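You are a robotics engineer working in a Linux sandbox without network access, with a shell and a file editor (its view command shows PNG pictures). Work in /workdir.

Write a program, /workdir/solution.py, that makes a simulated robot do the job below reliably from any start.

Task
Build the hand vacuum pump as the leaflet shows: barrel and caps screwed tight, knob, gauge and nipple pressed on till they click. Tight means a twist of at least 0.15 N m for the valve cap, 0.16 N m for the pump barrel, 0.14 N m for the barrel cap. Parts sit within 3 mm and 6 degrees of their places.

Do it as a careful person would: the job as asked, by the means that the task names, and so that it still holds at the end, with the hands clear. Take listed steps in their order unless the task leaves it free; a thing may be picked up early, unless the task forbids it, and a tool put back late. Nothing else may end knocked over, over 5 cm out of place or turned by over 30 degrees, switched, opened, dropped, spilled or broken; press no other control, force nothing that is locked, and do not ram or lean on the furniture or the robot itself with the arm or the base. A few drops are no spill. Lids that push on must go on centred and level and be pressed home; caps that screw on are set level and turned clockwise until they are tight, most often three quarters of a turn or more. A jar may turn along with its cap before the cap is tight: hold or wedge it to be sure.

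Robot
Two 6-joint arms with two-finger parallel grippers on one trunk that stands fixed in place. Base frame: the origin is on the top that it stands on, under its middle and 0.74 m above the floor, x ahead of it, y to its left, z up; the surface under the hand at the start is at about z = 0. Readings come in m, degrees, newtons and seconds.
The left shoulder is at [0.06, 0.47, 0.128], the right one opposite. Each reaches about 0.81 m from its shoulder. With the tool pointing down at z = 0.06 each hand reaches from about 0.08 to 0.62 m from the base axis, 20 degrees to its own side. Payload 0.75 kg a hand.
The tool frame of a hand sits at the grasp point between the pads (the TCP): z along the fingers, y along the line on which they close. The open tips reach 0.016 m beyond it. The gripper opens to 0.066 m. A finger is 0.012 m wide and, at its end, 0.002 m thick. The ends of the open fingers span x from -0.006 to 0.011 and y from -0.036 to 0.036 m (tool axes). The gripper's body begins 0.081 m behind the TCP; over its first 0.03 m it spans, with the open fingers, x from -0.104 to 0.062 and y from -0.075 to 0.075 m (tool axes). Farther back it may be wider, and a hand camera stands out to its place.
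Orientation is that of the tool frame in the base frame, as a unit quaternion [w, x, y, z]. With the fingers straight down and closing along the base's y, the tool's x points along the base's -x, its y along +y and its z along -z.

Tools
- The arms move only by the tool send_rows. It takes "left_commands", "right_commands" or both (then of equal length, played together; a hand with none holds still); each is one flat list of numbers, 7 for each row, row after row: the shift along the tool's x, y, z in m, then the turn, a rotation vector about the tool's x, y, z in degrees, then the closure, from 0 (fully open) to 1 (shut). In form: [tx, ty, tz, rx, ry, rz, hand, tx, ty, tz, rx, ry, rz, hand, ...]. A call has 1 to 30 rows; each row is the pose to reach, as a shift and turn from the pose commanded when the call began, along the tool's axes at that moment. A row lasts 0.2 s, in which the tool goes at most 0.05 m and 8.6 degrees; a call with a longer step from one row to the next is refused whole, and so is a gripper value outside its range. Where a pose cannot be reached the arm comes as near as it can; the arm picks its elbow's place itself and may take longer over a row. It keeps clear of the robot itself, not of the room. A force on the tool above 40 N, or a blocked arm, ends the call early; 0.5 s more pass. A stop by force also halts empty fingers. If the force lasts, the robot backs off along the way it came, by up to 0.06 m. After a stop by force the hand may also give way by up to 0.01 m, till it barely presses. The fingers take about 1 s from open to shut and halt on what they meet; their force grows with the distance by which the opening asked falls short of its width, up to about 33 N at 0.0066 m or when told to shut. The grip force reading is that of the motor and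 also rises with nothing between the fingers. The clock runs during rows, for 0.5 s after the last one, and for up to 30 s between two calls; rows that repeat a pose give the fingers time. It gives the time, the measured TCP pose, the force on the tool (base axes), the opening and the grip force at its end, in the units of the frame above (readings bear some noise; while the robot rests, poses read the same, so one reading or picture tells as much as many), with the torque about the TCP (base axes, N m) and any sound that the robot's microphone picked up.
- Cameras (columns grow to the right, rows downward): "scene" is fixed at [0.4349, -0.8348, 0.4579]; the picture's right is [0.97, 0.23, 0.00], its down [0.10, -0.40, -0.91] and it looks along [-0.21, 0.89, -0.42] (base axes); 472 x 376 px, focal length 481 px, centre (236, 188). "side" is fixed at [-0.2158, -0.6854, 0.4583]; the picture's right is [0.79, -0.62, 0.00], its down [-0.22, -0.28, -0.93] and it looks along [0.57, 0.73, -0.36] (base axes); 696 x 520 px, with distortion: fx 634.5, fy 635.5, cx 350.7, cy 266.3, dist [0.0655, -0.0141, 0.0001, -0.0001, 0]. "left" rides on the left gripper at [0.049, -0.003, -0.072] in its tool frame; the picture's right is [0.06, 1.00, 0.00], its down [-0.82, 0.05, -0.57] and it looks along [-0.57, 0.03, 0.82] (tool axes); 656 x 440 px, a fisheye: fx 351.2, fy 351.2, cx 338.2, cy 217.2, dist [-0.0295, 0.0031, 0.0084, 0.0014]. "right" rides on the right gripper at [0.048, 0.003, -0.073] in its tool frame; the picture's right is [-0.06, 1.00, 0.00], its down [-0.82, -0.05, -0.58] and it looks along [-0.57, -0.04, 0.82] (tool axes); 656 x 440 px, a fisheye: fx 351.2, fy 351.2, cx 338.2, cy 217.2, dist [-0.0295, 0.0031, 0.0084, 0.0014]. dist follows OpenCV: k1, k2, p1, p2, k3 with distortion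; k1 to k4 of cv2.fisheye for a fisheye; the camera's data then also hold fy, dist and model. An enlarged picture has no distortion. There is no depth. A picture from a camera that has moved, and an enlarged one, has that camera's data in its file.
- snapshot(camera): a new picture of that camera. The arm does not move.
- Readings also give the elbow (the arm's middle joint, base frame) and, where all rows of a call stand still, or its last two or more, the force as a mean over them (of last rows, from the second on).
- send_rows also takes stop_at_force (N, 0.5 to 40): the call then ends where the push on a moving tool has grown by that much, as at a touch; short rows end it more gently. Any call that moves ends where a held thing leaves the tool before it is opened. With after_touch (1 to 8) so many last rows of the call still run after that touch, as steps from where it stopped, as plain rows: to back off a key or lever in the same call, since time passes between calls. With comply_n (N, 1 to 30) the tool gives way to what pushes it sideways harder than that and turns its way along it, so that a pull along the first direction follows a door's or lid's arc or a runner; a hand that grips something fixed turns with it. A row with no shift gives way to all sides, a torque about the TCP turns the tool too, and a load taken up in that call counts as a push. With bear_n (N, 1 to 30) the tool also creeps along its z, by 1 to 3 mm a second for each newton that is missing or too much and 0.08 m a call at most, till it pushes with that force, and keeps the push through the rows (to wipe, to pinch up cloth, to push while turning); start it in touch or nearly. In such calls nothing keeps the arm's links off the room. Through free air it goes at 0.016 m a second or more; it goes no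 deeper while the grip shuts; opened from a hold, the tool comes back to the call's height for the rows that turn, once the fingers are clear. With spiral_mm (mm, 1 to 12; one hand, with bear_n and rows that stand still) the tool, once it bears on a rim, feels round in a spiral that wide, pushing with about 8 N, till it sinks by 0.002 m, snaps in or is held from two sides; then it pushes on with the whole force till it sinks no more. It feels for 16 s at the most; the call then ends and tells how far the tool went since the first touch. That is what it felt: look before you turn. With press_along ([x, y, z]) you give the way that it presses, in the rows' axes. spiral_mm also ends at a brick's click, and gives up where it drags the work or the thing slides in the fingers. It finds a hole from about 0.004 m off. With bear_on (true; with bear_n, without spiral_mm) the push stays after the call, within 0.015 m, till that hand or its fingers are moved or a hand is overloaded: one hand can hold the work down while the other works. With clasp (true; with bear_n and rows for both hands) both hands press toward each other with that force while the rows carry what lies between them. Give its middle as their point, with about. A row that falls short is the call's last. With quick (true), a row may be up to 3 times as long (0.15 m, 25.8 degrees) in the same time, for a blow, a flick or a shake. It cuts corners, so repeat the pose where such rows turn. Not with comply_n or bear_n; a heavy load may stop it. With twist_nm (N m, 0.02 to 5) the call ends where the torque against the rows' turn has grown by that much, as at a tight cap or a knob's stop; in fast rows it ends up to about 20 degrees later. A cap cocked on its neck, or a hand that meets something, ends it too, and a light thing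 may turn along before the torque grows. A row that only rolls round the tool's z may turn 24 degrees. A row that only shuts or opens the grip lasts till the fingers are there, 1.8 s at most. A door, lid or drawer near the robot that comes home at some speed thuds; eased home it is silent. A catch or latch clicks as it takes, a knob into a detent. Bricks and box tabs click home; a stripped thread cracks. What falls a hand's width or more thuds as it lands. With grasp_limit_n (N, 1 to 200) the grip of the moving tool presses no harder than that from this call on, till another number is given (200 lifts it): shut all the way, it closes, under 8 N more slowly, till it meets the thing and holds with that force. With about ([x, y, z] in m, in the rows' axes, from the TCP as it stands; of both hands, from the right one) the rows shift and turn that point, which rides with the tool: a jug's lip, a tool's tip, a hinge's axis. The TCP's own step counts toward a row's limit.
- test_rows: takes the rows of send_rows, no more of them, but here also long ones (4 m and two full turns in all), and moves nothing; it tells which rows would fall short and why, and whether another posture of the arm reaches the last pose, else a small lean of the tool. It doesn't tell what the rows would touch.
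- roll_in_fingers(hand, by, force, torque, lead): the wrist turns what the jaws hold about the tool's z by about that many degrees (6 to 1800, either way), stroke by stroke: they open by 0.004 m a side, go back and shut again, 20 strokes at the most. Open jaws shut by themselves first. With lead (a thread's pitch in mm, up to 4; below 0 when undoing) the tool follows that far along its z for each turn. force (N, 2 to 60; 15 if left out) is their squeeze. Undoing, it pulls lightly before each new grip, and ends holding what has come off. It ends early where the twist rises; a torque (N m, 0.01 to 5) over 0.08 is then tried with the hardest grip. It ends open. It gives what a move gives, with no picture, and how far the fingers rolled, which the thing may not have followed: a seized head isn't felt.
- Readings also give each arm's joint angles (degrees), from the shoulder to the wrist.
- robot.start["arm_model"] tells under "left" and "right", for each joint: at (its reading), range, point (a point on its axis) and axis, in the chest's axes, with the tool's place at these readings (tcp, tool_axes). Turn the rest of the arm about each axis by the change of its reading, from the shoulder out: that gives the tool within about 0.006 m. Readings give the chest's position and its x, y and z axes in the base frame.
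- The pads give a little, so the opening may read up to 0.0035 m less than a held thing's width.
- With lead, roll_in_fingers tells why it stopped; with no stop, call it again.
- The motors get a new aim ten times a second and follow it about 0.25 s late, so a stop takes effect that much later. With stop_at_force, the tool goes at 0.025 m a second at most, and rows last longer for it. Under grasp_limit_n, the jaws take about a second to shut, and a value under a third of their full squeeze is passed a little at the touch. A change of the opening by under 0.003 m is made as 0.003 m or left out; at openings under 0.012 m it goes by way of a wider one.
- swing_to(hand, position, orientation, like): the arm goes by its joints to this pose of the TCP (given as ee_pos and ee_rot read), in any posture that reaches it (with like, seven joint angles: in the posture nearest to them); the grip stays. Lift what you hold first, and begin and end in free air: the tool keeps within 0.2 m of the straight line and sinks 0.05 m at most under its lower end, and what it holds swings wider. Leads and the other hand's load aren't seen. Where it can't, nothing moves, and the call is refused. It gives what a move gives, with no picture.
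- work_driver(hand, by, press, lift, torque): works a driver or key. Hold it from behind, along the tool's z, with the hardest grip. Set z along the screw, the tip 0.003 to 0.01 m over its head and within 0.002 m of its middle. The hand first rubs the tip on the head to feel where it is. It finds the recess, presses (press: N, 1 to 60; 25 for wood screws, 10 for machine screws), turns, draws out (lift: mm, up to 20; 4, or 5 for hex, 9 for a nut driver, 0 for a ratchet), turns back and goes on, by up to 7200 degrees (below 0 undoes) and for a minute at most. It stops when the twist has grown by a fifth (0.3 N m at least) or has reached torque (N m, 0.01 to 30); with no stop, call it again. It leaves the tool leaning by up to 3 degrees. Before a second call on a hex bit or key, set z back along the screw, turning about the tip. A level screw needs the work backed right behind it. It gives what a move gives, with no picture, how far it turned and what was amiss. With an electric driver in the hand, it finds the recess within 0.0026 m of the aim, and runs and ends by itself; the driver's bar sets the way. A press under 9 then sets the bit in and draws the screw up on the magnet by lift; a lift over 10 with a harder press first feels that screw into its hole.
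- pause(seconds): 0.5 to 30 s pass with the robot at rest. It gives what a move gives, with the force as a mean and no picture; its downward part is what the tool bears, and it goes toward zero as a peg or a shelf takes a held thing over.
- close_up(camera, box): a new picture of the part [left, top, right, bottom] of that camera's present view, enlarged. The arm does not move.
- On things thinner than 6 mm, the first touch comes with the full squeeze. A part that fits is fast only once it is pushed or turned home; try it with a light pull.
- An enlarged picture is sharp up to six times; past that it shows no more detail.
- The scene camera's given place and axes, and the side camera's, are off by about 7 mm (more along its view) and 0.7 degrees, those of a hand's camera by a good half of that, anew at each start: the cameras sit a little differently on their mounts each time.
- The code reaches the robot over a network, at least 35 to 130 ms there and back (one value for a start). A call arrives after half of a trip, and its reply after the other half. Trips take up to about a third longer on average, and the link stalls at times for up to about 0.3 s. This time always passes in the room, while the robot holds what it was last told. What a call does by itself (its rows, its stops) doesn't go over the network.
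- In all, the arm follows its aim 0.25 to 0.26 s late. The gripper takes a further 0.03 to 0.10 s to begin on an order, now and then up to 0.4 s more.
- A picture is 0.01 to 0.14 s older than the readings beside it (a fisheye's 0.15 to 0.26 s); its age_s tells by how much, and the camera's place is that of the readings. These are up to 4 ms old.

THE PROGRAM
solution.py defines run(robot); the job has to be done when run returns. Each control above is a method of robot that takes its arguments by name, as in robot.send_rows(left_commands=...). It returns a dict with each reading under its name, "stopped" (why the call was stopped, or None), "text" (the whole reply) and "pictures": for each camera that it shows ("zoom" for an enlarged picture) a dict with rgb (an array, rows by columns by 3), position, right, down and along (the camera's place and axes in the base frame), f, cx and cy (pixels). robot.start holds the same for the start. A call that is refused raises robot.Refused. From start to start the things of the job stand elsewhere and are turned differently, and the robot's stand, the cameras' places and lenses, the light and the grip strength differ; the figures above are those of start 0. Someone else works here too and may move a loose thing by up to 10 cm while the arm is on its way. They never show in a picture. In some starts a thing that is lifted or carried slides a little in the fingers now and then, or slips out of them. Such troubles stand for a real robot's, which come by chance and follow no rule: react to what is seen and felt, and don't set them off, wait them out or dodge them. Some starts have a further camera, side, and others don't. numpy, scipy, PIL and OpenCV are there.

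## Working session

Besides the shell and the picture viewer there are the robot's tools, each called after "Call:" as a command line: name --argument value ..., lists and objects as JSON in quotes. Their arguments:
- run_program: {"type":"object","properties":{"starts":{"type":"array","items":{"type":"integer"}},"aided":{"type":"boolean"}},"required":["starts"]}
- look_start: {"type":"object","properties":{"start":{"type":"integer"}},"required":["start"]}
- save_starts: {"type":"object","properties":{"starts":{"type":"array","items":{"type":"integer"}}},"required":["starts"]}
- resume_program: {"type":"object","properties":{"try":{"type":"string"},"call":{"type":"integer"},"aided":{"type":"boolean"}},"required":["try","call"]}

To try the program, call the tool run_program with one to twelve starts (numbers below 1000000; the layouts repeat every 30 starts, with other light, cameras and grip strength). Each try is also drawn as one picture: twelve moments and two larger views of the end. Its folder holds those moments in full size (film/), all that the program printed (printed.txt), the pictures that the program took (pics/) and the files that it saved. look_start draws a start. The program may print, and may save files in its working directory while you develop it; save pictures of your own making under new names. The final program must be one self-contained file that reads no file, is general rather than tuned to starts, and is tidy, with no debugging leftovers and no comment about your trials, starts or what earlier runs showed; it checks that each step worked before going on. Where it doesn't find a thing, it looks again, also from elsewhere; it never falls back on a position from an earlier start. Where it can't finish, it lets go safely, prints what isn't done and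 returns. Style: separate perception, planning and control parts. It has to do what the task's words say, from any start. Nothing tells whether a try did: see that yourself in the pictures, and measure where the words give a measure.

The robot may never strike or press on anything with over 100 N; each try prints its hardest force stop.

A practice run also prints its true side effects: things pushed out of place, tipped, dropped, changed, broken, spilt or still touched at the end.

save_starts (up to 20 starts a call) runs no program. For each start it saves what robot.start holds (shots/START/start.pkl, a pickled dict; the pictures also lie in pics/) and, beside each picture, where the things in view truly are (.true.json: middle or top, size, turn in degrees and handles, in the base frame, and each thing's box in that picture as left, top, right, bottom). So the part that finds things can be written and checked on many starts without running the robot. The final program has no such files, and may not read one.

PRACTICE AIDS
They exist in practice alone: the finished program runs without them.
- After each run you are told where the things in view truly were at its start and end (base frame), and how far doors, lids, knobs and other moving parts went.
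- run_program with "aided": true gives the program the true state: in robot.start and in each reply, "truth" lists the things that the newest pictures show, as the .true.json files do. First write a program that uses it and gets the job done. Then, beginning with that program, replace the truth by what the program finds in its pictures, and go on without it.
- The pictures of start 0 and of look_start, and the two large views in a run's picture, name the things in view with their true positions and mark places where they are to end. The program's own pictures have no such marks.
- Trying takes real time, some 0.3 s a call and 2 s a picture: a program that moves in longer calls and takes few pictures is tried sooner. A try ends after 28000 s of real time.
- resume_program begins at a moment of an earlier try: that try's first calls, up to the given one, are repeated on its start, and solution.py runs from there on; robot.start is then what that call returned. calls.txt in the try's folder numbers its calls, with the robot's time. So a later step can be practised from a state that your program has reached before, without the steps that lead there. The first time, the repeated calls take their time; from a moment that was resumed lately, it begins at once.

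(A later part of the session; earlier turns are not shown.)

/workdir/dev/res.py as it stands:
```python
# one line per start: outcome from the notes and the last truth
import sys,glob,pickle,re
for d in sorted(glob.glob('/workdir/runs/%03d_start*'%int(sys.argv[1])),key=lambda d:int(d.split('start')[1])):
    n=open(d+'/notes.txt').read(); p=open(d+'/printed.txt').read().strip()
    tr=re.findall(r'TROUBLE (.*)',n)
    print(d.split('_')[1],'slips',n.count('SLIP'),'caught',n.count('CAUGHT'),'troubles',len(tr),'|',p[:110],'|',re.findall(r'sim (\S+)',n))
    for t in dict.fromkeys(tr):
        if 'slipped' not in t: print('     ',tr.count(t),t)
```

Call:
run_program --starts '[146,162,163,164,165,166,167,168,169]' --aided true

```text
start 146: the program ran to its end; ended at 1478 s after 1015 calls; force stops 0; side effects: none; picture: runs/038_start146/film.png
truly, at the start (base frame, m): pump foot middle [0.376, -0.064, 0.018], turned -104.0 degrees; air filter middle [0.22, 0.142, 0.017], turned -90.0 degrees; inlet valve middle [0.308, 0.142, 0.017], turned -90.0 degrees; outlet valve middle [0.396, 0.142, 0.017], turned -90.0 degrees; piston spring middle [0.22, -0.282, 0.025], turned -90.0 degrees; piston middle [0.396, -0.282, 0.041], turned -90.0 degrees; valve cap middle [0.123, 0.195, 0.015], turned 169.0 degrees; valve cap middle [0.308, 0.238, 0.019], turned -90.0 degrees; pump barrel middle [0.396, -0.378, 0.049], turned -90.0 degrees; barrel cap middle [0.308, -0.378, 0.014], turned -90.0 degrees; pump knob middle [0.308, -0.282, 0.021], turned -90.0 degrees; vacuum gauge middle [0.22, -0.378, 0.019], turned -90.0 degrees; hose nipple middle [0.396, 0.238, 0.021], turned -90.0 degrees; pump valve tray middle [0.32, 0.19, 0.006], turned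 -90.0 degrees; hand pump leaflet middle [0.577, 0.21, 0.133], turned -90.0 degrees; pump barrel tray middle [0.32, -0.33, 0.006], turned -90.0 degrees
truly, at the end (base frame, m): pump foot middle [0.376, -0.064, 0.018], turned -104.0 degrees; air filter middle [0.394, -0.069, 0.031], turned -55.0 degrees; inlet valve middle [0.415, -0.004, 0.031], turned -141.0 degrees; outlet valve middle [0.382, -0.135, 0.031], turned 125.0 degrees; piston spring middle [0.394, -0.068, 0.055], turned -105.0 degrees; piston middle [0.394, -0.069, 0.113], turned 1.0 degrees; valve cap middle [0.382, -0.136, 0.034], turned 146.0 degrees; valve cap middle [0.414, -0.004, 0.034], turned -113.0 degrees; pump barrel middle [0.394, -0.069, 0.063], turned -20.0 degrees; barrel cap middle [0.394, -0.069, 0.106], turned -14.0 degrees; pump knob middle [0.394, -0.069, 0.153], turned -97.0 degrees; vacuum gauge middle [0.33, -0.094, 0.039], turned -52.0 degrees; hose nipple middle [0.349, -0.018, 0.042], turned 167.0 degrees; pump barrel tray middle [0.32, -0.33, 0.006], turned -90.0 degrees; dishcloth middle [0.272, -0.671, 0.018], its own corners [[0.263, -0.583, 0.003], [0.205, -0.706, 0.001], [0.315, -0.766, 0.001], [0.358, -0.557, 0.001]], 29% lying open; pump valve tray middle [0.32, 0.19, 0.006], turned -90.0 degrees

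start 162: the program ran to its end; ended at 1539 s after 1023 calls; force stops 0; side effects: none; picture: runs/038_start162/film.png
truly, at the start (base frame, m): pump foot middle [0.329, -0.02, 0.018], turned -6.0 degrees; air filter middle [0.255, 0.175, 0.017], turned -88.0 degrees; inlet valve middle [0.343, 0.178, 0.017], turned -88.0 degrees; outlet valve middle [0.431, 0.181, 0.017], turned -88.0 degrees; piston spring middle [0.27, -0.232, 0.025], turned -90.0 degrees; piston middle [0.446, -0.232, 0.041], turned -90.0 degrees; valve cap middle [0.253, 0.385, 0.015], turned -54.0 degrees; valve cap middle [0.34, 0.274, 0.019], turned -88.0 degrees; pump barrel middle [0.446, -0.328, 0.049], turned -90.0 degrees; barrel cap middle [0.358, -0.328, 0.014], turned -90.0 degrees; pump knob middle [0.358, -0.232, 0.021], turned -90.0 degrees; vacuum gauge middle [0.27, -0.328, 0.019], turned -90.0 degrees; hose nipple middle [0.428, 0.277, 0.021], turned -88.0 degrees; pump valve tray middle [0.353, 0.227, 0.006], turned -88.0 degrees; pump barrel tray middle [0.37, -0.28, 0.006], turned -90.0 degrees; hand pump leaflet middle [0.632, 0.268, 0.133], turned -91.0 degrees
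truly, at the end (base frame, m): pump foot middle [0.329, -0.02, 0.018], turned -6.0 degrees; air filter middle [0.331, 0.0, 0.031], turned -12.0 degrees; inlet valve middle [0.264, 0.01, 0.031], turned -145.0 degrees; outlet valve middle [0.4, -0.004, 0.031], turned -126.0 degrees; piston spring middle [0.331, -0.001, 0.055], turned -90.0 degrees; piston middle [0.331, -0.001, 0.113], turned -77.0 degrees; valve cap middle [0.399, -0.004, 0.034], turned -117.0 degrees; valve cap middle [0.264, 0.01, 0.034], turned -134.0 degrees; pump barrel middle [0.331, -0.001, 0.063], turned -69.0 degrees; barrel cap middle [0.331, -0.001, 0.106], turned 75.0 degrees; pump knob middle [0.331, -0.001, 0.153], turned 160.0 degrees; vacuum gauge middle [0.365, -0.061, 0.039], turned 160.0 degrees; hose nipple middle [0.288, -0.053, 0.042], turned 128.0 degrees; dishcloth middle [0.323, -0.62, 0.018], its own corners [[0.313, -0.533, 0.003], [0.255, -0.656, 0.001], [0.365, -0.716, 0.001], [0.408, -0.506, 0.001]], 29% lying open; pump barrel tray middle [0.37, -0.28, 0.006], turned -90.0 degrees; pump valve tray middle [0.353, 0.227, 0.006], turned -88.0 degrees

start 163: the program ran to its end; ended at 1037 s after 765 calls; force stops 0; side effects: none; picture: runs/038_start163/film.png
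truly, at the start (base frame, m): pump foot middle [0.353, -0.055, 0.018], turned -163.0 degrees; air filter middle [0.22, 0.192, 0.017], turned -90.0 degrees; inlet valve middle [0.308, 0.192, 0.017], turned -90.0 degrees; outlet valve middle [0.396, 0.192, 0.017], turned -90.0 degrees; piston spring middle [0.22, -0.232, 0.025], turned -90.0 degrees; piston middle [0.396, -0.232, 0.041], turned -90.0 degrees; valve cap middle [0.257, 0.315, 0.019], turned -144.0 degrees; valve cap middle [0.308, 0.288, 0.019], turned -90.0 degrees; pump barrel middle [0.396, -0.328, 0.049], turned -90.0 degrees; barrel cap middle [0.308, -0.328, 0.014], turned -90.0 degrees; pump knob middle [0.308, -0.232, 0.021], turned -90.0 degrees; vacuum gauge middle [0.22, -0.328, 0.019], turned -90.0 degrees; hose nipple middle [0.396, 0.288, 0.021], turned -90.0 degrees; pump valve tray middle [0.32, 0.24, 0.006], turned -90.0 degrees; hand pump leaflet middle [0.585, 0.237, 0.133], turned -90.0 degrees; pump barrel tray middle [0.32, -0.28, 0.006], turned -90.0 degrees
truly, at the end (base frame, m): pump foot middle [0.353, -0.055, 0.018], turned -163.0 degrees; air filter middle [0.358, -0.073, 0.031], turned -140.0 degrees; inlet valve middle [0.425, -0.057, 0.031], turned -77.0 degrees; outlet valve middle [0.295, -0.097, 0.031], turned -100.0 degrees; piston spring middle [0.358, -0.074, 0.055], turned -73.0 degrees; piston middle [0.423, -0.121, 0.012], turned -52.0 degrees; valve cap middle [0.295, -0.097, 0.034], turned -142.0 degrees; valve cap middle [0.425, -0.056, 0.034], turned 147.0 degrees; pump barrel middle [0.359, -0.073, 0.063], turned 156.0 degrees; barrel cap middle [0.308, -0.328, 0.014], turned -90.0 degrees; pump knob middle [0.308, -0.232, 0.021], turned -90.0 degrees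; vacuum gauge middle [0.22, -0.328, 0.019], turned -90.0 degrees; hose nipple middle [0.398, 0.286, 0.021], turned -90.0 degrees; dishcloth middle [0.272, -0.621, 0.018], its own corners [[0.263, -0.533, 0.003], [0.205, -0.656, 0.001], [0.315, -0.716, 0.001], [0.358, -0.507, 0.001]], 29% lying open; pump barrel tray middle [0.32, -0.28, 0.006], turned -90.0 degrees; pump valve tray middle [0.322, 0.238, 0.006], turned -90.0 degrees
Stopped, since no arm can stand the piston up.  Not done: piston, barrel cap, pump knob, hose nipple, vacuum gauge.

start 164: the program ran to its end; ended at 1156 s after 776 calls; force stops 0; side effects: none; picture: runs/038_start164/film.png
truly, at the start (base frame, m): pump foot middle [0.348, 0.085, 0.018], turned 87.0 degrees; air filter middle [0.25, 0.265, 0.017], turned -89.0 degrees; inlet valve middle [0.338, 0.266, 0.017], turned -89.0 degrees; outlet valve middle [0.426, 0.267, 0.017], turned -89.0 degrees; piston spring middle [0.27, -0.132, 0.025], turned -90.0 degrees; piston middle [0.446, -0.132, 0.041], turned -90.0 degrees; valve cap middle [0.283, 0.498, 0.015], turned 25.0 degrees; valve cap middle [0.337, 0.362, 0.019], turned -89.0 degrees; pump barrel middle [0.446, -0.228, 0.049], turned -90.0 degrees; barrel cap middle [0.358, -0.228, 0.014], turned -90.0 degrees; pump knob middle [0.358, -0.132, 0.021], turned -90.0 degrees; vacuum gauge middle [0.27, -0.228, 0.019], turned -90.0 degrees; hose nipple middle [0.425, 0.363, 0.021], turned -89.0 degrees; pump barrel tray middle [0.37, -0.18, 0.006], turned -90.0 degrees; pump valve tray middle [0.35, 0.314, 0.006], turned -89.0 degrees; hand pump leaflet middle [0.625, 0.372, 0.133], turned -89.0 degrees
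truly, at the end (base frame, m): pump foot middle [0.347, 0.085, 0.018], turned 87.0 degrees; air filter middle [0.329, 0.087, 0.031], turned -82.0 degrees; inlet valve middle [0.32, 0.018, 0.031], turned -75.0 degrees; outlet valve middle [0.329, 0.155, 0.031], turned -140.0 degrees; piston spring middle [0.329, 0.086, 0.055], turned -94.0 degrees; piston middle [0.328, 0.087, 0.113], turned -78.0 degrees; valve cap middle [0.329, 0.155, 0.034], turned -91.0 degrees; valve cap middle [0.32, 0.019, 0.034], turned -113.0 degrees; pump barrel middle [0.329, 0.086, 0.063], turned -71.0 degrees; barrel cap middle [0.329, 0.086, 0.106], turned 72.0 degrees; pump knob middle [0.328, 0.087, 0.153], turned 145.0 degrees; vacuum gauge middle [0.387, 0.123, 0.039], turned -153.0 degrees; hose nipple middle [0.382, 0.045, 0.042], turned 124.0 degrees; dishcloth middle [0.323, -0.52, 0.018], its own corners [[0.313, -0.433, 0.003], [0.255, -0.556, 0.001], [0.365, -0.616, 0.001], [0.408, -0.406, 0.001]], 29% lying open; pump valve tray middle [0.35, 0.314, 0.006], turned -89.0 degrees; pump barrel tray middle [0.37, -0.18, 0.006], turned -90.0 degrees

start 165: the program ran to its end; ended at 1485 s after 1013 calls; force stops 0; side effects: none; picture: runs/038_start165/film.png
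truly, at the start (base frame, m): pump foot middle [0.38, -0.082, 0.018], turned -156.0 degrees; air filter middle [0.27, 0.142, 0.017], turned -90.0 degrees; inlet valve middle [0.358, 0.142, 0.017], turned -90.0 degrees; outlet valve middle [0.446, 0.142, 0.017], turned -90.0 degrees; piston spring middle [0.263, -0.29, 0.025], turned -89.0 degrees; piston middle [0.439, -0.287, 0.041], turned -89.0 degrees; valve cap middle [0.154, 0.21, 0.015], turned -113.0 degrees; valve cap middle [0.358, 0.238, 0.019], turned -90.0 degrees; pump barrel middle [0.44, -0.383, 0.049], turned -89.0 degrees; barrel cap middle [0.352, -0.384, 0.014], turned -89.0 degrees; pump knob middle [0.351, -0.288, 0.021], turned -89.0 degrees; vacuum gauge middle [0.264, -0.386, 0.019], turned -89.0 degrees; hose nipple middle [0.446, 0.238, 0.021], turned -90.0 degrees; pump valve tray middle [0.37, 0.19, 0.006], turned -90.0 degrees; pump barrel tray middle [0.363, -0.336, 0.006], turned -89.0 degrees; hand pump leaflet middle [0.627, 0.21, 0.133], turned -90.0 degrees
truly, at the end (base frame, m): pump foot middle [0.38, -0.082, 0.018], turned -157.0 degrees; air filter middle [0.388, -0.1, 0.031], turned -102.0 degrees; inlet valve middle [0.451, -0.075, 0.031], turned -63.0 degrees; outlet valve middle [0.327, -0.13, 0.031], turned 131.0 degrees; piston spring middle [0.388, -0.099, 0.055], turned -105.0 degrees; piston middle [0.387, -0.099, 0.113], turned -47.0 degrees; valve cap middle [0.327, -0.13, 0.034], turned -44.0 degrees; valve cap middle [0.451, -0.076, 0.034], turned -105.0 degrees; pump barrel middle [0.387, -0.099, 0.063], turned -77.0 degrees; barrel cap middle [0.387, -0.099, 0.106], turned -52.0 degrees; pump knob middle [0.387, -0.099, 0.153], turned -42.0 degrees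; vacuum gauge middle [0.329, -0.063, 0.039], turned 36.0 degrees; hose nipple middle [0.4, -0.033, 0.042], turned -124.0 degrees; pump barrel tray middle [0.363, -0.336, 0.006], turned -89.0 degrees; dishcloth middle [0.322, -0.671, 0.018], its own corners [[0.313, -0.583, 0.003], [0.255, -0.706, 0.001], [0.365, -0.766, 0.001], [0.408, -0.557, 0.001]], 29% lying open; pump valve tray middle [0.37, 0.19, 0.006], turned -90.0 degrees

start 166: the program ran to its end; ended at 1574 s after 1135 calls; force stops 0; side effects: none; picture: runs/038_start166/film.png
truly, at the start (base frame, m): pump foot middle [0.346, 0.08, 0.018], turned -89.0 degrees; air filter middle [0.27, 0.292, 0.017], turned -90.0 degrees; inlet valve middle [0.358, 0.292, 0.017], turned -90.0 degrees; outlet valve middle [0.446, 0.292, 0.017], turned -90.0 degrees; piston spring middle [0.27, -0.132, 0.025], turned -90.0 degrees; piston middle [0.446, -0.132, 0.041], turned -90.0 degrees; valve cap middle [0.309, 0.372, 0.019], turned -19.0 degrees; valve cap middle [0.358, 0.388, 0.019], turned -90.0 degrees; pump barrel middle [0.446, -0.228, 0.049], turned -90.0 degrees; barrel cap middle [0.358, -0.228, 0.014], turned -90.0 degrees; pump knob middle [0.358, -0.132, 0.021], turned -90.0 degrees; vacuum gauge middle [0.27, -0.228, 0.019], turned -90.0 degrees; hose nipple middle [0.446, 0.388, 0.021], turned -90.0 degrees; dishcloth middle [0.322, -0.521, 0.018], its own corners [[0.313, -0.433, 0.003], [0.255, -0.556, 0.001], [0.365, -0.616, 0.001], [0.408, -0.407, 0.001]], 29% lying open; pump valve tray middle [0.37, 0.34, 0.006], turned -90.0 degrees; pump barrel tray middle [0.37, -0.18, 0.006], turned -90.0 degrees
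truly, at the end (base frame, m): pump foot middle [0.346, 0.08, 0.018], turned -90.0 degrees; air filter middle [0.366, 0.08, 0.031], turned -142.0 degrees; inlet valve middle [0.369, 0.148, 0.031], turned 54.0 degrees; outlet valve middle [0.37, 0.012, 0.031], turned -52.0 degrees; piston spring middle [0.366, 0.08, 0.055], turned -36.0 degrees; piston middle [0.365, 0.08, 0.113], turned -42.0 degrees; valve cap middle [0.369, 0.148, 0.034], turned -129.0 degrees; valve cap middle [0.37, 0.012, 0.034], turned -113.0 degrees; pump barrel middle [0.365, 0.08, 0.063], turned 82.0 degrees; barrel cap middle [0.365, 0.08, 0.106], turned -118.0 degrees; pump knob middle [0.365, 0.08, 0.153], turned 149.0 degrees; vacuum gauge middle [0.31, 0.04, 0.039], turned 65.0 degrees; hose nipple middle [0.309, 0.118, 0.042], turned 178.0 degrees; dishcloth middle [0.322, -0.521, 0.018], its own corners [[0.313, -0.433, 0.003], [0.255, -0.556, 0.001], [0.365, -0.616, 0.001], [0.408, -0.407, 0.001]], 29% lying open; pump valve tray middle [0.37, 0.34, 0.006], turned -90.0 degrees; pump barrel tray middle [0.37, -0.18, 0.006], turned -90.0 degrees

start 167: the program ran to its end; ended at 1319 s after 861 calls; force stops 0; side effects: none; picture: runs/038_start167/film.png
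truly, at the start (base frame, m): pump foot middle [0.38, -0.007, 0.018], turned 106.0 degrees; air filter middle [0.217, 0.191, 0.017], turned -90.0 degrees; inlet valve middle [0.305, 0.191, 0.017], turned -90.0 degrees; outlet valve middle [0.393, 0.191, 0.017], turned -90.0 degrees; piston spring middle [0.22, -0.232, 0.025], turned -90.0 degrees; piston middle [0.396, -0.232, 0.041], turned -90.0 degrees; valve cap middle [0.194, 0.281, 0.019], turned 143.0 degrees; valve cap middle [0.305, 0.287, 0.019], turned -90.0 degrees; pump barrel middle [0.396, -0.328, 0.049], turned -90.0 degrees; barrel cap middle [0.308, -0.328, 0.014], turned -90.0 degrees; pump knob middle [0.308, -0.232, 0.021], turned -90.0 degrees; vacuum gauge middle [0.22, -0.328, 0.019], turned -90.0 degrees; hose nipple middle [0.393, 0.287, 0.021], turned -90.0 degrees; pump valve tray middle [0.317, 0.239, 0.006], turned -90.0 degrees; hand pump leaflet middle [0.577, 0.26, 0.133], turned -90.0 degrees; pump barrel tray middle [0.32, -0.28, 0.006], turned -90.0 degrees
truly, at the end (base frame, m): pump foot middle [0.379, -0.007, 0.018], turned 106.0 degrees; air filter middle [0.361, -0.012, 0.031], turned -58.0 degrees; inlet valve middle [0.376, -0.079, 0.031], turned 47.0 degrees; outlet valve middle [0.338, 0.052, 0.031], turned -107.0 degrees; piston middle [0.361, -0.012, 0.113], turned -76.0 degrees; valve cap middle [0.338, 0.052, 0.034], turned 178.0 degrees; valve cap middle [0.376, -0.078, 0.034], turned 18.0 degrees; pump barrel middle [0.361, -0.012, 0.063], turned -59.0 degrees; barrel cap middle [0.361, -0.012, 0.106], turned -60.0 degrees; pump knob middle [0.361, -0.012, 0.153], turned -87.0 degrees; vacuum gauge middle [0.404, 0.042, 0.039], turned -112.0 degrees; hose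 nipple middle [0.425, -0.033, 0.042], turned -92.0 degrees; dishcloth middle [0.273, -0.62, 0.018], its own corners [[0.263, -0.533, 0.003], [0.205, -0.656, 0.001], [0.315, -0.716, 0.001], [0.358, -0.506, 0.001]], 29% lying open; pump barrel tray middle [0.32, -0.28, 0.006], turned -90.0 degrees; pump valve tray middle [0.317, 0.239, 0.006], turned -90.0 degrees; hand pump leaflet middle [0.577, 0.26, 0.133], turned -90.0 degrees

start 168: the program ran to its end; ended at 2038 s after 1298 calls; force stops 0; side effects: none; picture: runs/038_start168/film.png
truly, at the start (base frame, m): pump foot middle [0.325, -0.05, 0.018], turned 117.0 degrees; air filter middle [0.263, 0.145, 0.017], turned -88.0 degrees; inlet valve middle [0.351, 0.148, 0.017], turned -88.0 degrees; outlet valve middle [0.439, 0.15, 0.017], turned -88.0 degrees; piston spring middle [0.27, -0.282, 0.025], turned -90.0 degrees; piston middle [0.446, -0.282, 0.041], turned -90.0 degrees; valve cap middle [0.23, 0.247, 0.019], turned -32.0 degrees; valve cap middle [0.349, 0.244, 0.019], turned -88.0 degrees; pump barrel middle [0.446, -0.378, 0.049], turned -90.0 degrees; barrel cap middle [0.358, -0.378, 0.014], turned -90.0 degrees; pump knob middle [0.358, -0.282, 0.021], turned -90.0 degrees; vacuum gauge middle [0.27, -0.378, 0.019], turned -90.0 degrees; hose nipple middle [0.437, 0.246, 0.021], turned -88.0 degrees; pump valve tray middle [0.362, 0.196, 0.006], turned -88.0 degrees; pump barrel tray middle [0.37, -0.33, 0.006], turned -90.0 degrees; hand pump leaflet middle [0.627, 0.21, 0.133], turned -90.0 degrees
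truly, at the end (base frame, m): pump foot middle [0.325, -0.05, 0.018], turned 117.0 degrees; air filter middle [0.309, -0.059, 0.031], turned -86.0 degrees; inlet valve middle [0.336, -0.121, 0.031], turned -4.0 degrees; outlet valve middle [0.274, -0.001, 0.031], turned -99.0 degrees; piston spring middle [0.308, -0.06, 0.055], turned -8.0 degrees; piston middle [0.308, -0.059, 0.113], turned 66.0 degrees; valve cap middle [0.274, 0.0, 0.034], turned -73.0 degrees; valve cap middle [0.336, -0.121, 0.034], turned -8.0 degrees; pump barrel middle [0.308, -0.059, 0.063], turned -45.0 degrees; barrel cap middle [0.308, -0.059, 0.106], turned -83.0 degrees; pump knob middle [0.308, -0.059, 0.153], turned -84.0 degrees; vacuum gauge middle [0.34, 0.002, 0.039], turned 7.0 degrees; hose nipple middle [0.376, -0.067, 0.042], turned -137.0 degrees; pump barrel tray middle [0.379, -0.328, 0.006], turned -91.0 degrees; dishcloth middle [0.323, -0.67, 0.018], its own corners [[0.313, -0.583, 0.003], [0.255, -0.706, 0.001], [0.365, -0.766, 0.001], [0.408, -0.556, 0.001]], 29% lying open; pump valve tray middle [0.362, 0.196, 0.006], turned -88.0 degrees

start 169: the program ran to its end; ended at 1367 s after 917 calls; force stops 0; side effects: none; picture: runs/038_start169/film.png
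truly, at the start (base frame, m): pump foot middle [0.314, -0.115, 0.018], turned -76.0 degrees; air filter middle [0.263, 0.088, 0.017], turned -91.0 degrees; inlet valve middle [0.351, 0.087, 0.017], turned -91.0 degrees; outlet valve middle [0.439, 0.085, 0.017], turned -91.0 degrees; piston spring middle [0.27, -0.332, 0.025], turned -90.0 degrees; piston middle [0.446, -0.332, 0.041], turned -90.0 degrees; valve cap middle [0.14, 0.135, 0.015], turned 13.0 degrees; valve cap middle [0.352, 0.183, 0.019], turned -91.0 degrees; pump barrel middle [0.446, -0.428, 0.049], turned -90.0 degrees; barrel cap middle [0.358, -0.428, 0.014], turned -90.0 degrees; pump knob middle [0.358, -0.332, 0.021], turned -90.0 degrees; vacuum gauge middle [0.27, -0.428, 0.019], turned -90.0 degrees; hose nipple middle [0.44, 0.181, 0.021], turned -91.0 degrees; pump valve tray middle [0.364, 0.134, 0.006], turned -91.0 degrees; hand pump leaflet middle [0.631, 0.158, 0.133], turned -90.0 degrees; pump barrel tray middle [0.37, -0.38, 0.006], turned -90.0 degrees
truly, at the end (base frame, m): pump foot middle [0.314, -0.115, 0.018], turned -76.0 degrees; air filter middle [0.333, -0.11, 0.031], turned -129.0 degrees; inlet valve middle [0.32, -0.044, 0.031], turned -132.0 degrees; outlet valve middle [0.352, -0.175, 0.031], turned -32.0 degrees; piston spring middle [0.333, -0.111, 0.055], turned 35.0 degrees; piston middle [0.333, -0.111, 0.113], turned -68.0 degrees; valve cap middle [0.353, -0.175, 0.034], turned 5.0 degrees; valve cap middle [0.32, -0.044, 0.034], turned -171.0 degrees; pump barrel middle [0.332, -0.11, 0.063], turned 139.0 degrees; barrel cap middle [0.332, -0.11, 0.106], turned -54.0 degrees; pump knob middle [0.333, -0.111, 0.153], turned -72.0 degrees; vacuum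 gauge middle [0.288, -0.163, 0.039], turned 91.0 degrees; hose nipple middle [0.269, -0.087, 0.042], turned 163.0 degrees; pump barrel tray middle [0.37, -0.38, 0.006], turned -90.0 degrees; dishcloth middle [0.323, -0.72, 0.018], its own corners [[0.313, -0.633, 0.003], [0.255, -0.756, 0.001], [0.365, -0.816, 0.001], [0.408, -0.606, 0.001]], 29% lying open; pump valve tray middle [0.364, 0.134, 0.006], turned -91.0 degrees
```

```bash
cd /workdir; python3 dev/res.py 38 | cut -c1-130; awk '/PLAN piston r|PLAN piston l/{p=1} p' runs/038_start163/notes.txt | grep "SLIP\|stray\|TROUBLE\|PLAN\|illusion" | cut -c1-150 | head -12
```

```text
start146 slips 3 caught 0 troubles 4 |  | ['1477.7']
      1 the outlet valve wasn't where it had been
start162 slips 5 caught 0 troubles 5 |  | ['1538.9']
start163 slips 2 caught 0 troubles 14 | Stopped, since no arm can stand the piston up.  Not done: piston, barrel cap, pump knob, h
      1 the pump barrel slid too far in the fingers
      11 no arm can stand the piston up
start164 slips 2 caught 2 troubles 3 |  | ['1155.8']
      1 the valve cap wasn't where it had been
start165 slips 3 caught 0 troubles 5 |  | ['1485.4']
      1 the outlet valve wasn't where it had been
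      1 the outlet valve wasn't gripped
start166 slips 6 caught 0 troubles 7 |  | ['1574.0']
      1 the pump barrel wasn't where it had been
start167 slips 2 caught 2 troubles 2 |  | ['1318.5']
start168 slips 4 caught 0 troubles 6 |  | ['2038.2']
      2 the piston spring wasn't where it had been
start169 slips 4 caught 0 troubles 4 |  | ['1367.4']
[609] PLAN piston right cost 0.0 pitch 0 take 35  give 73
[627] SLIP piston 7 [0.3663, -0.1113, 0.215]
[627] TROUBLE the piston slipped out of the fingers
[636] stray piston match 0.78 261 [ 424.61 -121.73    8.78] [ 0.83  0.51 -0.21] TRUE piston [ 2.00 -1.00 -3.00] z -18 tilt 102
[638] stray piston match 0.60 194 [ 306.74 -305.77   48.80] [ 0.34 -0.03 -0.94] TRUE barrel cap [-1.00 22.00 35.00] z 4 tilt 0
[640] stray piston match 0.59 263 [ 418.67 -117.65   11.00] [ 0.71  0.67 -0.21] TRUE piston [-4.00  3.00 -1.00] z -18 tilt 102
[642] stray piston match 0.76 265 [ 426.42 -120.59    7.94] [ 0.84  0.51 -0.18] TRUE piston [ 3.00  0.00 -4.00] z -18 tilt 102
[644] stray piston match 0.63 296 [ 388.80 -149.32   33.20] [-0.48 -0.51  0.71] TRUE piston [-34.00 -28.00  21.00] z -18 tilt 102
[644] TROUBLE no arm can stand the piston up
[649] stray piston match 0.82 254 [ 424.14 -120.72    8.10] [ 0.83  0.51 -0.21] TRUE piston [ 1.00  0.00 -4.00] z -18 tilt 102
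[651] stray piston match 0.68 172 [ 308.33 -309.91   41.52] [ 0.34 -0.04 -0.94] TRUE barrel cap [  0.00  18.00  28.00] z 4 tilt 0
[653] stray piston match 0.54 251 [ 412.69 -122.49   16.78] [ 0.69  0.69 -0.21] TRUE piston [-10.00  -1.00   5.00] z -18 tilt 102
```

View /workdir/runs/038_start163/film/11_1037s.png

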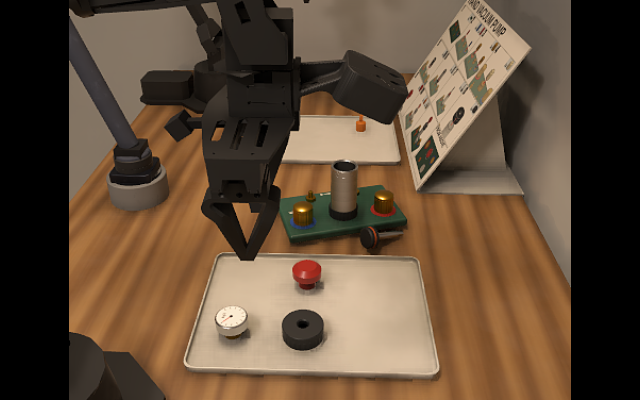

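```bash
cd /workdir; wc -l src/*.py; cat dev/rp2.py; cat dev/rp.py
```

```text
   124 src/a_geometry.py
   349 src/b_shapes.py
   121 src/c_robot.py
   509 src/d_perception.py
   312 src/e_planning.py
   219 src/f_control.py
   493 src/g_job.py
  2127 total
from rp import *
sc=scene_from(rundir(37,146)[0],6); sc.front=0.428
print([(i.part.name,(i.middle/MM).round().tolist()) for i in sc.items]); print(np.array(sc.stands)/MM)
part=BARREL
it=Item(part.shape,pose(np.array([335.9,-277.7,27])*MM-UP*part.shape.height/2),part).turned_to(unit(np.array([-.77,.64,-.03]))); sc.items.append(it)
pl=Planner(sc,None)
print('free',np.array(pl.free_stands(part,it))/MM)
for t in sorted(pl.takes(it),key=lambda t:t.cost)[:10]: print(t.way[0],t.way[1]/DEG,t.cost,azimuth_of(t.grip)/DEG,t.grip[:3,3]/MM)
for r in pl.rests(part,it): print(r[0]/MM,r[1]/DEG,np.min(r[2]))
# replays righting from the true end state of a run
from an import *
import time
PARTS={s.part.name:s.part for s in STEPS}
def scene_from(d, done):
    L,T=read(d); start=L[0][2]
    chains={s:Chain(start,s) for s in SIDES}; cal=Calibration(chains); sc=Scene(cal); sc.items=[]
    first,last={}, {}
    for n,k,r in L:
        ts=[t for t in r.get('truth',[]) or [] if t['name'] in PARTS or t['name']=='pump foot']
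        for t in ts:
            if n=='start' or len(first)<40: first.setdefault((t['name'],round(t['centre'][1],1)),t)
        for name in {t['name'] for t in ts}: last[name]=[t for t in ts if t['name']==name]
    f=last['pump foot'][0]; cal.state[24:]=[*f['centre'][:2],f['yaw']*DEG]; cal.covariance[24:,24:]*=1e-6
    for st in STEPS[:done]: sc.foot.bodies.append(Body(st.part.shape,pose(st.site+UP*st.home)))
    for name,ts in last.items():
        for t in ts:
            if name in PARTS and t['tilt']<5 and norm(np.array(t['centre'][:2])-f['centre'][:2])>0.1:
                sc.items.append(Item(PARTS[name].shape,pose(np.array(t['centre'])-UP*PARTS[name].shape.height/2),PARTS[name]))
    sc.stands=[np.array([*t['centre'][:2],0.004]) for t in first.values() if t['name'] in PARTS and t['centre'][2]<0.05 and norm(np.array(t['centre'][:2])-f['centre'][:2])>0.1]
    return sc
if __name__=='__main__':
  for start,done,part,mid,axis in [(104,3,VALVE_CAP,(294,261,20),(-.42,.91,0)),(111,3,VALVE_CAP,(414,192,20),(.41,.9,0)),(107,10,NIPPLE,(383,-105,29),(.96,.28,0))]:
    sc=scene_from(rundir(31,start)[0],done)
    it=Item(part.shape,pose(np.array(mid)*MM-UP*part.shape.height/2),part).turned_to(unit(np.array(axis,float))); sc.items.append(it)
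    pl=Planner(sc,None); t=time.time()
    try:
        p=pl.righting(it); print(start,p.way[0],p.way[1]/DEG,'cost',p.cost,p.part is part,p.release[:3,3]/MM,tilt_of(p.release)/DEG, time.time()-t)
        print('  held',held_pose(p.grip,it)[:3,2:].T, 'tool pitch', pitch_of(p.release@inv(held_pose(p.grip,it)))/DEG)
    except Trouble as e: print(start,e, sorted(t.cost for t in pl.takes(it))[:3], len(pl.free_stands(part,it)))
```

```bash
cd /workdir; cat src/e_planning.py
```

```text
# ======================================================================================
# Planning
# ======================================================================================

TURNS = np.arange(-160, 161, 10) * DEG      # of the hand's azimuth from the arm's bearing
PITCHES = np.array([0, 8, 15, 22, 30, 38, 45, -15, -25, -35]) * DEG
WAYS = list(itertools.product(SIDES, PITCHES))
LEANS = np.linspace(-45, 40, 11) * DEG      # the pitches with which fallen parts are handled
AROUND = np.arange(0, 360, 18) * DEG


def hand_poses(positions, azimuths, pitches):
    axes = hand_axes(np.ravel(azimuths), pitches)
    positions = np.reshape(positions, (-1, 3))
    poses = np.tile(np.eye(4), (max(len(axes), len(positions)), 1, 1))
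    poses[:, :3, :3], poses[:, :3, 3] = axes, positions
    return poses


def grip_poses(part, bottom, azimuths, pitch):
    """Tool poses that grip an upright part whose bottom is at this point."""
    middle = bottom + UP * (part.grip_height + fingertip_drop(pitch))
    return backed(hand_poses(middle, azimuths, pitch), PAD)


def fallen_grips(item, along, azimuths, pitch, depth):
    """Tool poses that grip a fallen item so far along its axis, with the fingertips at most so deep under that."""
    x, y, z = apply(item.pose, UP * along)
    tips = max(z - depth, item.lowest + 3.5 * MM)
    return backed(hand_poses((x, y, tips + fingertip_drop(pitch)), azimuths, pitch), PAD)


def held_pose(tool, item):
    """How an item sits in fingers that shut on it at this tool pose: midway, and along their pads or square to them."""
    local = Body(item.shape, inv(tool) @ item.pose)
    axes = hand_axes(0, np.arctan2(-local.axis[0], -local.axis[2])).T
    if abs(local.axis[1]) > 0.7:
        axes = leaning(np.sign(local.axis[1]) * np.pi / 2, np.pi / 2)
    return pose(local.middle * [1, 0, 1] - axes[:, 2] * item.shape.height / 2, axes)


def way_out(part, pitch):
    """How far the open hand backs away from a grip till its fingertips are over the part."""
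    return (part.shape.height - part.grip_height) / np.cos(pitch)


def spread_over(tools, points):
    """Points of the tool frame in the base frame, for each of several tool poses."""
    return points @ np.swapaxes(tools[:, :3, :3], 1, 2) + tools[:, None, :3, 3]


def headroom(points, pillars, margins):
    """For each set of points, how far it stays above the trays' rims and the pillars that it passes within a margin."""
    room = points[..., 2].min(1) - TRAY_RIM
    for x, y, radius, top in pillars:
        over = np.hypot(points[..., 0] - x, points[..., 1] - y) < radius + margins[:, None]
        room = np.minimum(room, np.where(over, points[..., 2] - top, np.inf).min(1))
    return room


def trespass(chain, tools, points, surroundings):
    """How far the hand or the elbow goes to where the leaflet's stand or a wall may be."""
    return np.maximum.reduce([surroundings.beyond_front(points).max(1),
                              points[..., 0].max(1) - 0.66, abs(points[..., 1]).max(1) - 0.575,
                              chain.elbow_swing(tools) - 0.06, np.zeros(len(tools))])


def strain(chain, tools, opening, surroundings):
    """A cost for each tool pose, which rises near the joints' limits and near things; infinite if it can't be taken."""
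    cost, leeway = np.full(len(tools), np.inf), chain.leeway(tools)
    able = leeway > 0
    if able.any():
        tools = tools[able]
        points = spread_over(tools, hand_points(opening))
        room = np.minimum(clearance(points, surroundings.pillars),
                          clearance(chain.forearm_points(tools), surroundings.pillars + [0, 0, 0.035, 0]) + 0.01)
        over_rims = points[:, hand_points(opening)[:, 2] < -40 * MM, 2].min(1) - TRAY_RIM
        collides = (room < 3 * MM) | (points[..., 2].min(1) < MM) | surroundings.behind_leaflet(points).any(1)
        cost[able] = (0.6 * ramp(leeway[able], 12 * DEG, 0) ** 2 + 3 * ramp(room, 20 * MM, 0) ** 2
                      + 3 * ramp(over_rims, 10 * MM, 0) ** 2
                      + (trespass(chain, tools, points, surroundings) / (20 * MM)) ** 2 + np.where(collides, np.inf, 0))
    return cost


def share_in_view(view, tools, points):
    """For each tool pose, the share of the points that the camera of this view would show."""
    local = (points - tools[:, None, :3, 3]) @ tools[:, :3, :3]
    return view.shows(apply(view.tool, local)).mean(1)


def rate_handling(chain, part, grips, pitch, lift, surroundings):
    """What it costs to come to each of the grips, to leave it and to lift the part."""
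    away = way_out(part, pitch) + 30 * MM
    stations = [grips, backed(grips, away / 2), backed(grips, away),
                raised(grips, lift), backed(raised(grips, lift), 30 * MM)]
    return strain(chain, np.concatenate(stations), part.opening, surroundings).reshape(len(stations), -1).max(0)


def rate_grips(chain, part, bottom, pitch, lift, surroundings):
    """Grips on an upright part from all sides, and their costs."""
    grips = grip_poses(part, bottom, chain.bearing(bottom) + TURNS, pitch)
    return grips, rate_handling(chain, part, grips, pitch, lift, surroundings) + 0.05 * TURNS ** 2


def rate_standing(chain, part, bottom, pitch, surroundings):
    """The cost and the azimuth of the best grip on a part that stands free."""
    grips, costs = rate_grips(chain, part, bottom, pitch, 25 * MM, surroundings)
    return costs.min(), azimuth_of(grips[costs.argmin()])


def rate_fitting(chain, lens, step, pitch, scene, item):
    """The cost and the azimuth of the best grip at a step's site, where the camera should see much of the foot."""
    lift = step.clear - step.rest + 8 * MM
    grips, costs = rate_grips(chain, step.part, scene.site(step, step.rest)[:3, 3], pitch, lift,
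                              scene.surroundings(item, step))
    shares = share_in_view(lens, raised(grips, lift), apply(scene.calibration.foot, Foot.SPREAD))
    costs += 1.5 * (1 - shares) ** 2 + 2 * (shares < 0.15) + (pitch / (35 * DEG)) ** 2
    return costs.min(), azimuth_of(grips[costs.argmin()])


@dataclass
class Screwing:
    """Clockwise strokes from the first azimuth down to the last; the hand comes and goes at the entry."""
    cost: float
    way: tuple
    first: float
    last: float
    entry: float


@dataclass
class Transfer:
    """An arm takes a part, or its ends, with a grip.  It fits it at an azimuth, or else releases it in a pose."""
    cost: float
    way: tuple
    part: Part
    grip: np.ndarray
    azimuth: float = None
    release: np.ndarray = None


class Planner:
    """Chooses a way, which is an arm and a pitch of its hand, for each action; ways that failed are shunned."""

    def __init__(self, scene, lenses):
        self.scene, self.lenses, self.chains = scene, lenses, scene.calibration.chains
        self.failures, self.way = collections.Counter(), None

    def choose(self, plans, task):
        best = min(plans, key=lambda plan: plan.cost + self.failures[plan.way], default=None)
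        if best is None or best.cost == np.inf:
            raise Trouble(f"no arm can {task}")
        self.way = best.way
        return best

    def shun_last_way(self):
        self.failures[self.way] += 1
        self.way = None

    def free_stands(self, part, item=None):
        pillars = self.scene.surroundings(item).pillars
        return [stand for stand in self.scene.stands
                if clearance(stand[None, None], pillars)[0] > part.shape.radius + 15 * MM]

    def fittings(self, step, item=None):
        return {(side, pitch): rate_fitting(self.chains[side], self.lenses[side], step, pitch, self.scene, item)
                for side, pitch in WAYS}

    def transfer(self, step, item):
        """The next move of an upright part toward its site.  If no arm gets it there well, it goes to a stand."""
        part, surroundings, detour = item.part, self.scene.surroundings(item), 1.5

        def standing_at(bottom):
            return {(side, pitch): rate_standing(self.chains[side], part, bottom, pitch, surroundings)
                    for side, pitch in WAYS}

        def cost(way, takes, gives):
            return takes[way][0] + gives[way][0] + 0.4 * way[1] ** 2

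        takes, fits = standing_at(item.pose[:3, 3]), self.fittings(step, item)
        grips = {way: grip_poses(part, item.pose[:3, 3], takes[way][1], way[1])[0] for way in WAYS}
        plans = [Transfer(cost(way, takes, fits), way, part, grips[way], azimuth=fits[way][1]) for way in WAYS]
        if min(plan.cost for plan in plans) > min(fits.values())[0] + detour:
            for stand in self.free_stands(part, item):
                there = standing_at(stand)
                onward = min(cost(way, there, fits) for way in WAYS) + detour
                plans += [Transfer(cost(way, takes, there) + onward, way, part, grips[way],
                                   release=pose(stand, leaning(there[way][1], 0))) for way in WAYS]
        return self.choose(plans, f"bring the {part.name} to its place")

    def release(self, side, load, rests, surroundings):
        """The cost and the pose with which a load is best let go, so that it settles in one of the rests.
        Each is a stand, a tilt and the further costs for leaning toward the azimuths around."""
        options, pitches = [(np.inf, None)], np.linspace(LEANS[0], LEANS[-1], 35)
        tilts = np.arccos(np.clip((hand_axes(0, pitches) @ load.axis)[:, 2], -1, 1))
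        for stand, tilt, onward in rests:
            miss, pitch = min(zip(abs(tilts - tilt) + 0.01 * abs(pitches), pitches))
            if miss < 18 * DEG:
                body = Body(load.shape, pose(axes=hand_axes(0, pitch)) @ load.pose)
                grounded = pose(-body.middle * [1, 1, 0] - UP * body.lowest) @ body.pose
                poses = np.array([pose(stand, leaning(azimuth - body.azimuth, 0)) @ grounded for azimuth in AROUND])
                tools = poses @ inv(load.pose)
                short = max(0, stand[2] + 3.5 * MM + fingertip_drop(pitch) - apply(tools[0], UP * PAD)[2])
                costs = rate_handling(self.chains[side], load.part, raised(tools, short), pitch, 25 * MM, surroundings)
                costs += onward + (miss / (13 * DEG)) ** 2 + (short / (8 * MM)) ** 2
                options.append((costs.min(), poses[costs.argmin()]))
        return min(options, key=lambda option: option[0])

    def rests(self, part, item=None):
        """Where a part may be put: upright, or lying so that a second move can stand it up."""
        surroundings = self.scene.surroundings(item)
        for stand in self.free_stands(part, item):
            lying = [Body(part.shape, part.shape.resting(stand, azimuth, part.lying)) for azimuth in AROUND]
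            onward = [rate_handling(chain, part, np.vstack([fallen_grips(body, part.waists[0], body.azimuth + turn, pitch,
                                                                         9 * MM) for body in lying]),
                                    pitch, 25 * MM, surroundings)
                      for chain in self.chains.values() for turn, pitch in ((0, LEANS[0]), (np.pi, LEANS[-1]))]
            yield from ((stand, 0, 0), (stand, part.lying, 2 + np.min(onward, axis=0)))

    def takes(self, item):
        """The ways to take a fallen item: by its waist, or by its ends if it is short."""
        part, surroundings = item.part, self.scene.surroundings(item)
        azimuths = AROUND if item.axis[2] < -0.99 else item.azimuth + np.array([0, np.pi])
        holds = [(part, along, azimuths, depth, (9 - depth / MM) / 10 + 0.5 * rank)
                 for rank, along in enumerate(part.waists) for depth in np.array([9, 5, 1.5]) * MM]
        if abs(item.axis[2]) < 0.6 and part.shape.height < 50 * MM:
            holds.append((part.ends, part.shape.height / 2, azimuths + np.pi / 2, 9 * MM, 0.5))
        for (hold, along, azimuths, depth, extra), side, pitch in itertools.product(holds, SIDES, LEANS):
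            grips = fallen_grips(item, along, azimuths, pitch, depth)
            costs = rate_handling(self.chains[side], hold, grips, pitch, 25 * MM, surroundings) + extra + 0.2 * pitch ** 2
            yield from (Transfer(costs[k], (side, pitch), hold, grips[k]) for k in costs.argsort()[:2])

    def righting(self, item):
        """The next move of a fallen item toward standing upright, by a change of the hand's pitch."""
        rests, plans = list(self.rests(item.part, item)), []
        for take in sorted(self.takes(item), key=lambda take: take.cost)[:60]:
            if take.cost < min([plan.cost + self.failures[plan.way] for plan in plans], default=np.inf):
                load = replace(item, pose=held_pose(take.grip, item))
                cost, release = self.release(take.way[0], load, rests, self.scene.surroundings(item))
                plans.append(replace(take, cost=take.cost + cost, release=release))
        return self.choose(plans, f"stand the {item.part.name} up")

    def putting_back(self, side, load):
        _, release = self.release(side, load, self.rests(load.part), self.scene.surroundings())
        if release is None:
            raise Trouble(f"there is no room to put the {load.part.name} down")
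        return release

    def pressing(self, step):
        """How shut fingers best press on a part at its site."""
        plans = [Transfer(cost, way, step.part.top, None, azimuth)
                 for way, (cost, azimuth) in self.fittings(replace(step, part=step.part.top)).items()]
        return self.choose(plans, f"press on the {step.part.name}")

    def screwing(self, step):
        bottom, surroundings, plans = self.scene.site(step, step.rest)[:3, 3], self.scene.surroundings(step=step), []
        for side, pitch in itertools.product(SIDES, PITCHES[:4]):
            chain = self.chains[side]
            grips, entries = rate_grips(chain, step.part, bottom, pitch, 0, surroundings)
            costs = strain(chain, grips, step.part.opening, surroundings)
            for first, last in itertools.combinations(range(len(TURNS))[::-1], 2):
                entry = last + entries[last:first + 1].argmin()
                cost = costs[last:first + 1].max() + entries[entry] + 3 / (TURNS[first] - TURNS[last]) + 4 * pitch
                plans.append(Screwing(cost, (side, pitch), *chain.bearing(bottom) + TURNS[[first, last, entry]]))
        return self.choose(plans, f"turn the {step.part.name}")


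def plan_route(chain, start, goal, points, surroundings, step=30 * MM):
    """Poses from start to goal: up, over what is in the way, and down, on the best of several detours."""
    ends = np.array([[*tool[:3, 3], wrapped(azimuth_of(tool) - chain.bearing(tool[:3, 3])), pitch_of(tool)]
                     for tool in (start, goal)])
    difference = ends[1] - ends[0]
    routes = []
    for detour in itertools.product((0, -0.05, 0.05, -0.11, 0.11, -0.2, 0.2), repeat=2):
        length = norm(difference[:3]) + 1.5 * norm(detour)
        shares = np.linspace(0, 1, int(max(length / step, norm(difference[3:]) / (6 * DEG))) + 3)
        bulge = np.sin(np.pi * shares)
        path = ends[0] + shares[:, None] * difference
        path[:, :2] += bulge[:, None] * detour
        tools = hand_poses(path[:, :3], path[:, 3] + chain.bearing(path[:, :3]), path[:, 4])
        margins = 3 * MM + 15 * MM * np.minimum(1, 3 * bulge)
        needed = np.maximum(0, margins - headroom(spread_over(tools, points), surroundings.pillars, margins))
        rise = np.maximum.reduce([needed, np.r_[needed[1:], 0], np.r_[0, needed[:-1]]])
        rise = np.minimum(np.maximum.accumulate(rise), np.maximum.accumulate(rise[::-1])[::-1])
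        tools[:, 2, 3] += rise
        shortfall = max(0, min(0, chain.leeway(start)) - chain.leeway(tools).min())
        beyond = trespass(chain, tools, spread_over(tools, points), surroundings)
        fault = 10 * shortfall + 20 * (beyond.max() - beyond[[0, -1]].max())
        routes.append((length + 2 * rise.max() + fault, shortfall, tools))
        if len(routes) == 1 and not fault and rise.max() < 0.05:
            break
    _, shortfall, tools = min(routes, key=lambda route: route[0])
    if shortfall > 8 * DEG:
        raise Trouble("no way for the arm was found")
    return [*tools[0 if tools[0, 2, 3] > start[2, 3] + MM else 1:-1], tools[-1], goal]


def plan_lookout(chain, lens, points, turns, pitch, heights, surroundings):
    """A pose that shows the points well, turned from the arm's bearing by one of the turns; or None."""
    middle = points.mean(0)
    way = heading(chain.bearing(middle))
    positions = np.array([middle * [1, 1, 0] + way * ahead + np.cross(UP, way) * aside + UP * height
                          for ahead in np.arange(-0.28, 0.15, 0.035) for aside in np.arange(-0.175, 0.18, 0.035)
                          for height in heights])
    tools = np.vstack([hand_poses(positions, chain.bearing(positions) + turn, pitch) for turn in turns])
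    shares = share_in_view(lens, tools, points)
    tools, shares = tools[shares > 0.6], shares[shares > 0.6]
    if not len(tools):
        return None
    widened = replace(surroundings, pillars=surroundings.pillars + [0, 0, 0.01, 0.02])
    costs = strain(chain, tools, FULL_OPENING, widened) - shares + 1.5 * norm(tools[:, :3, 3] - middle, axis=1)
    return tools[costs.argmin()] if costs.min() < 0.5 else None
```

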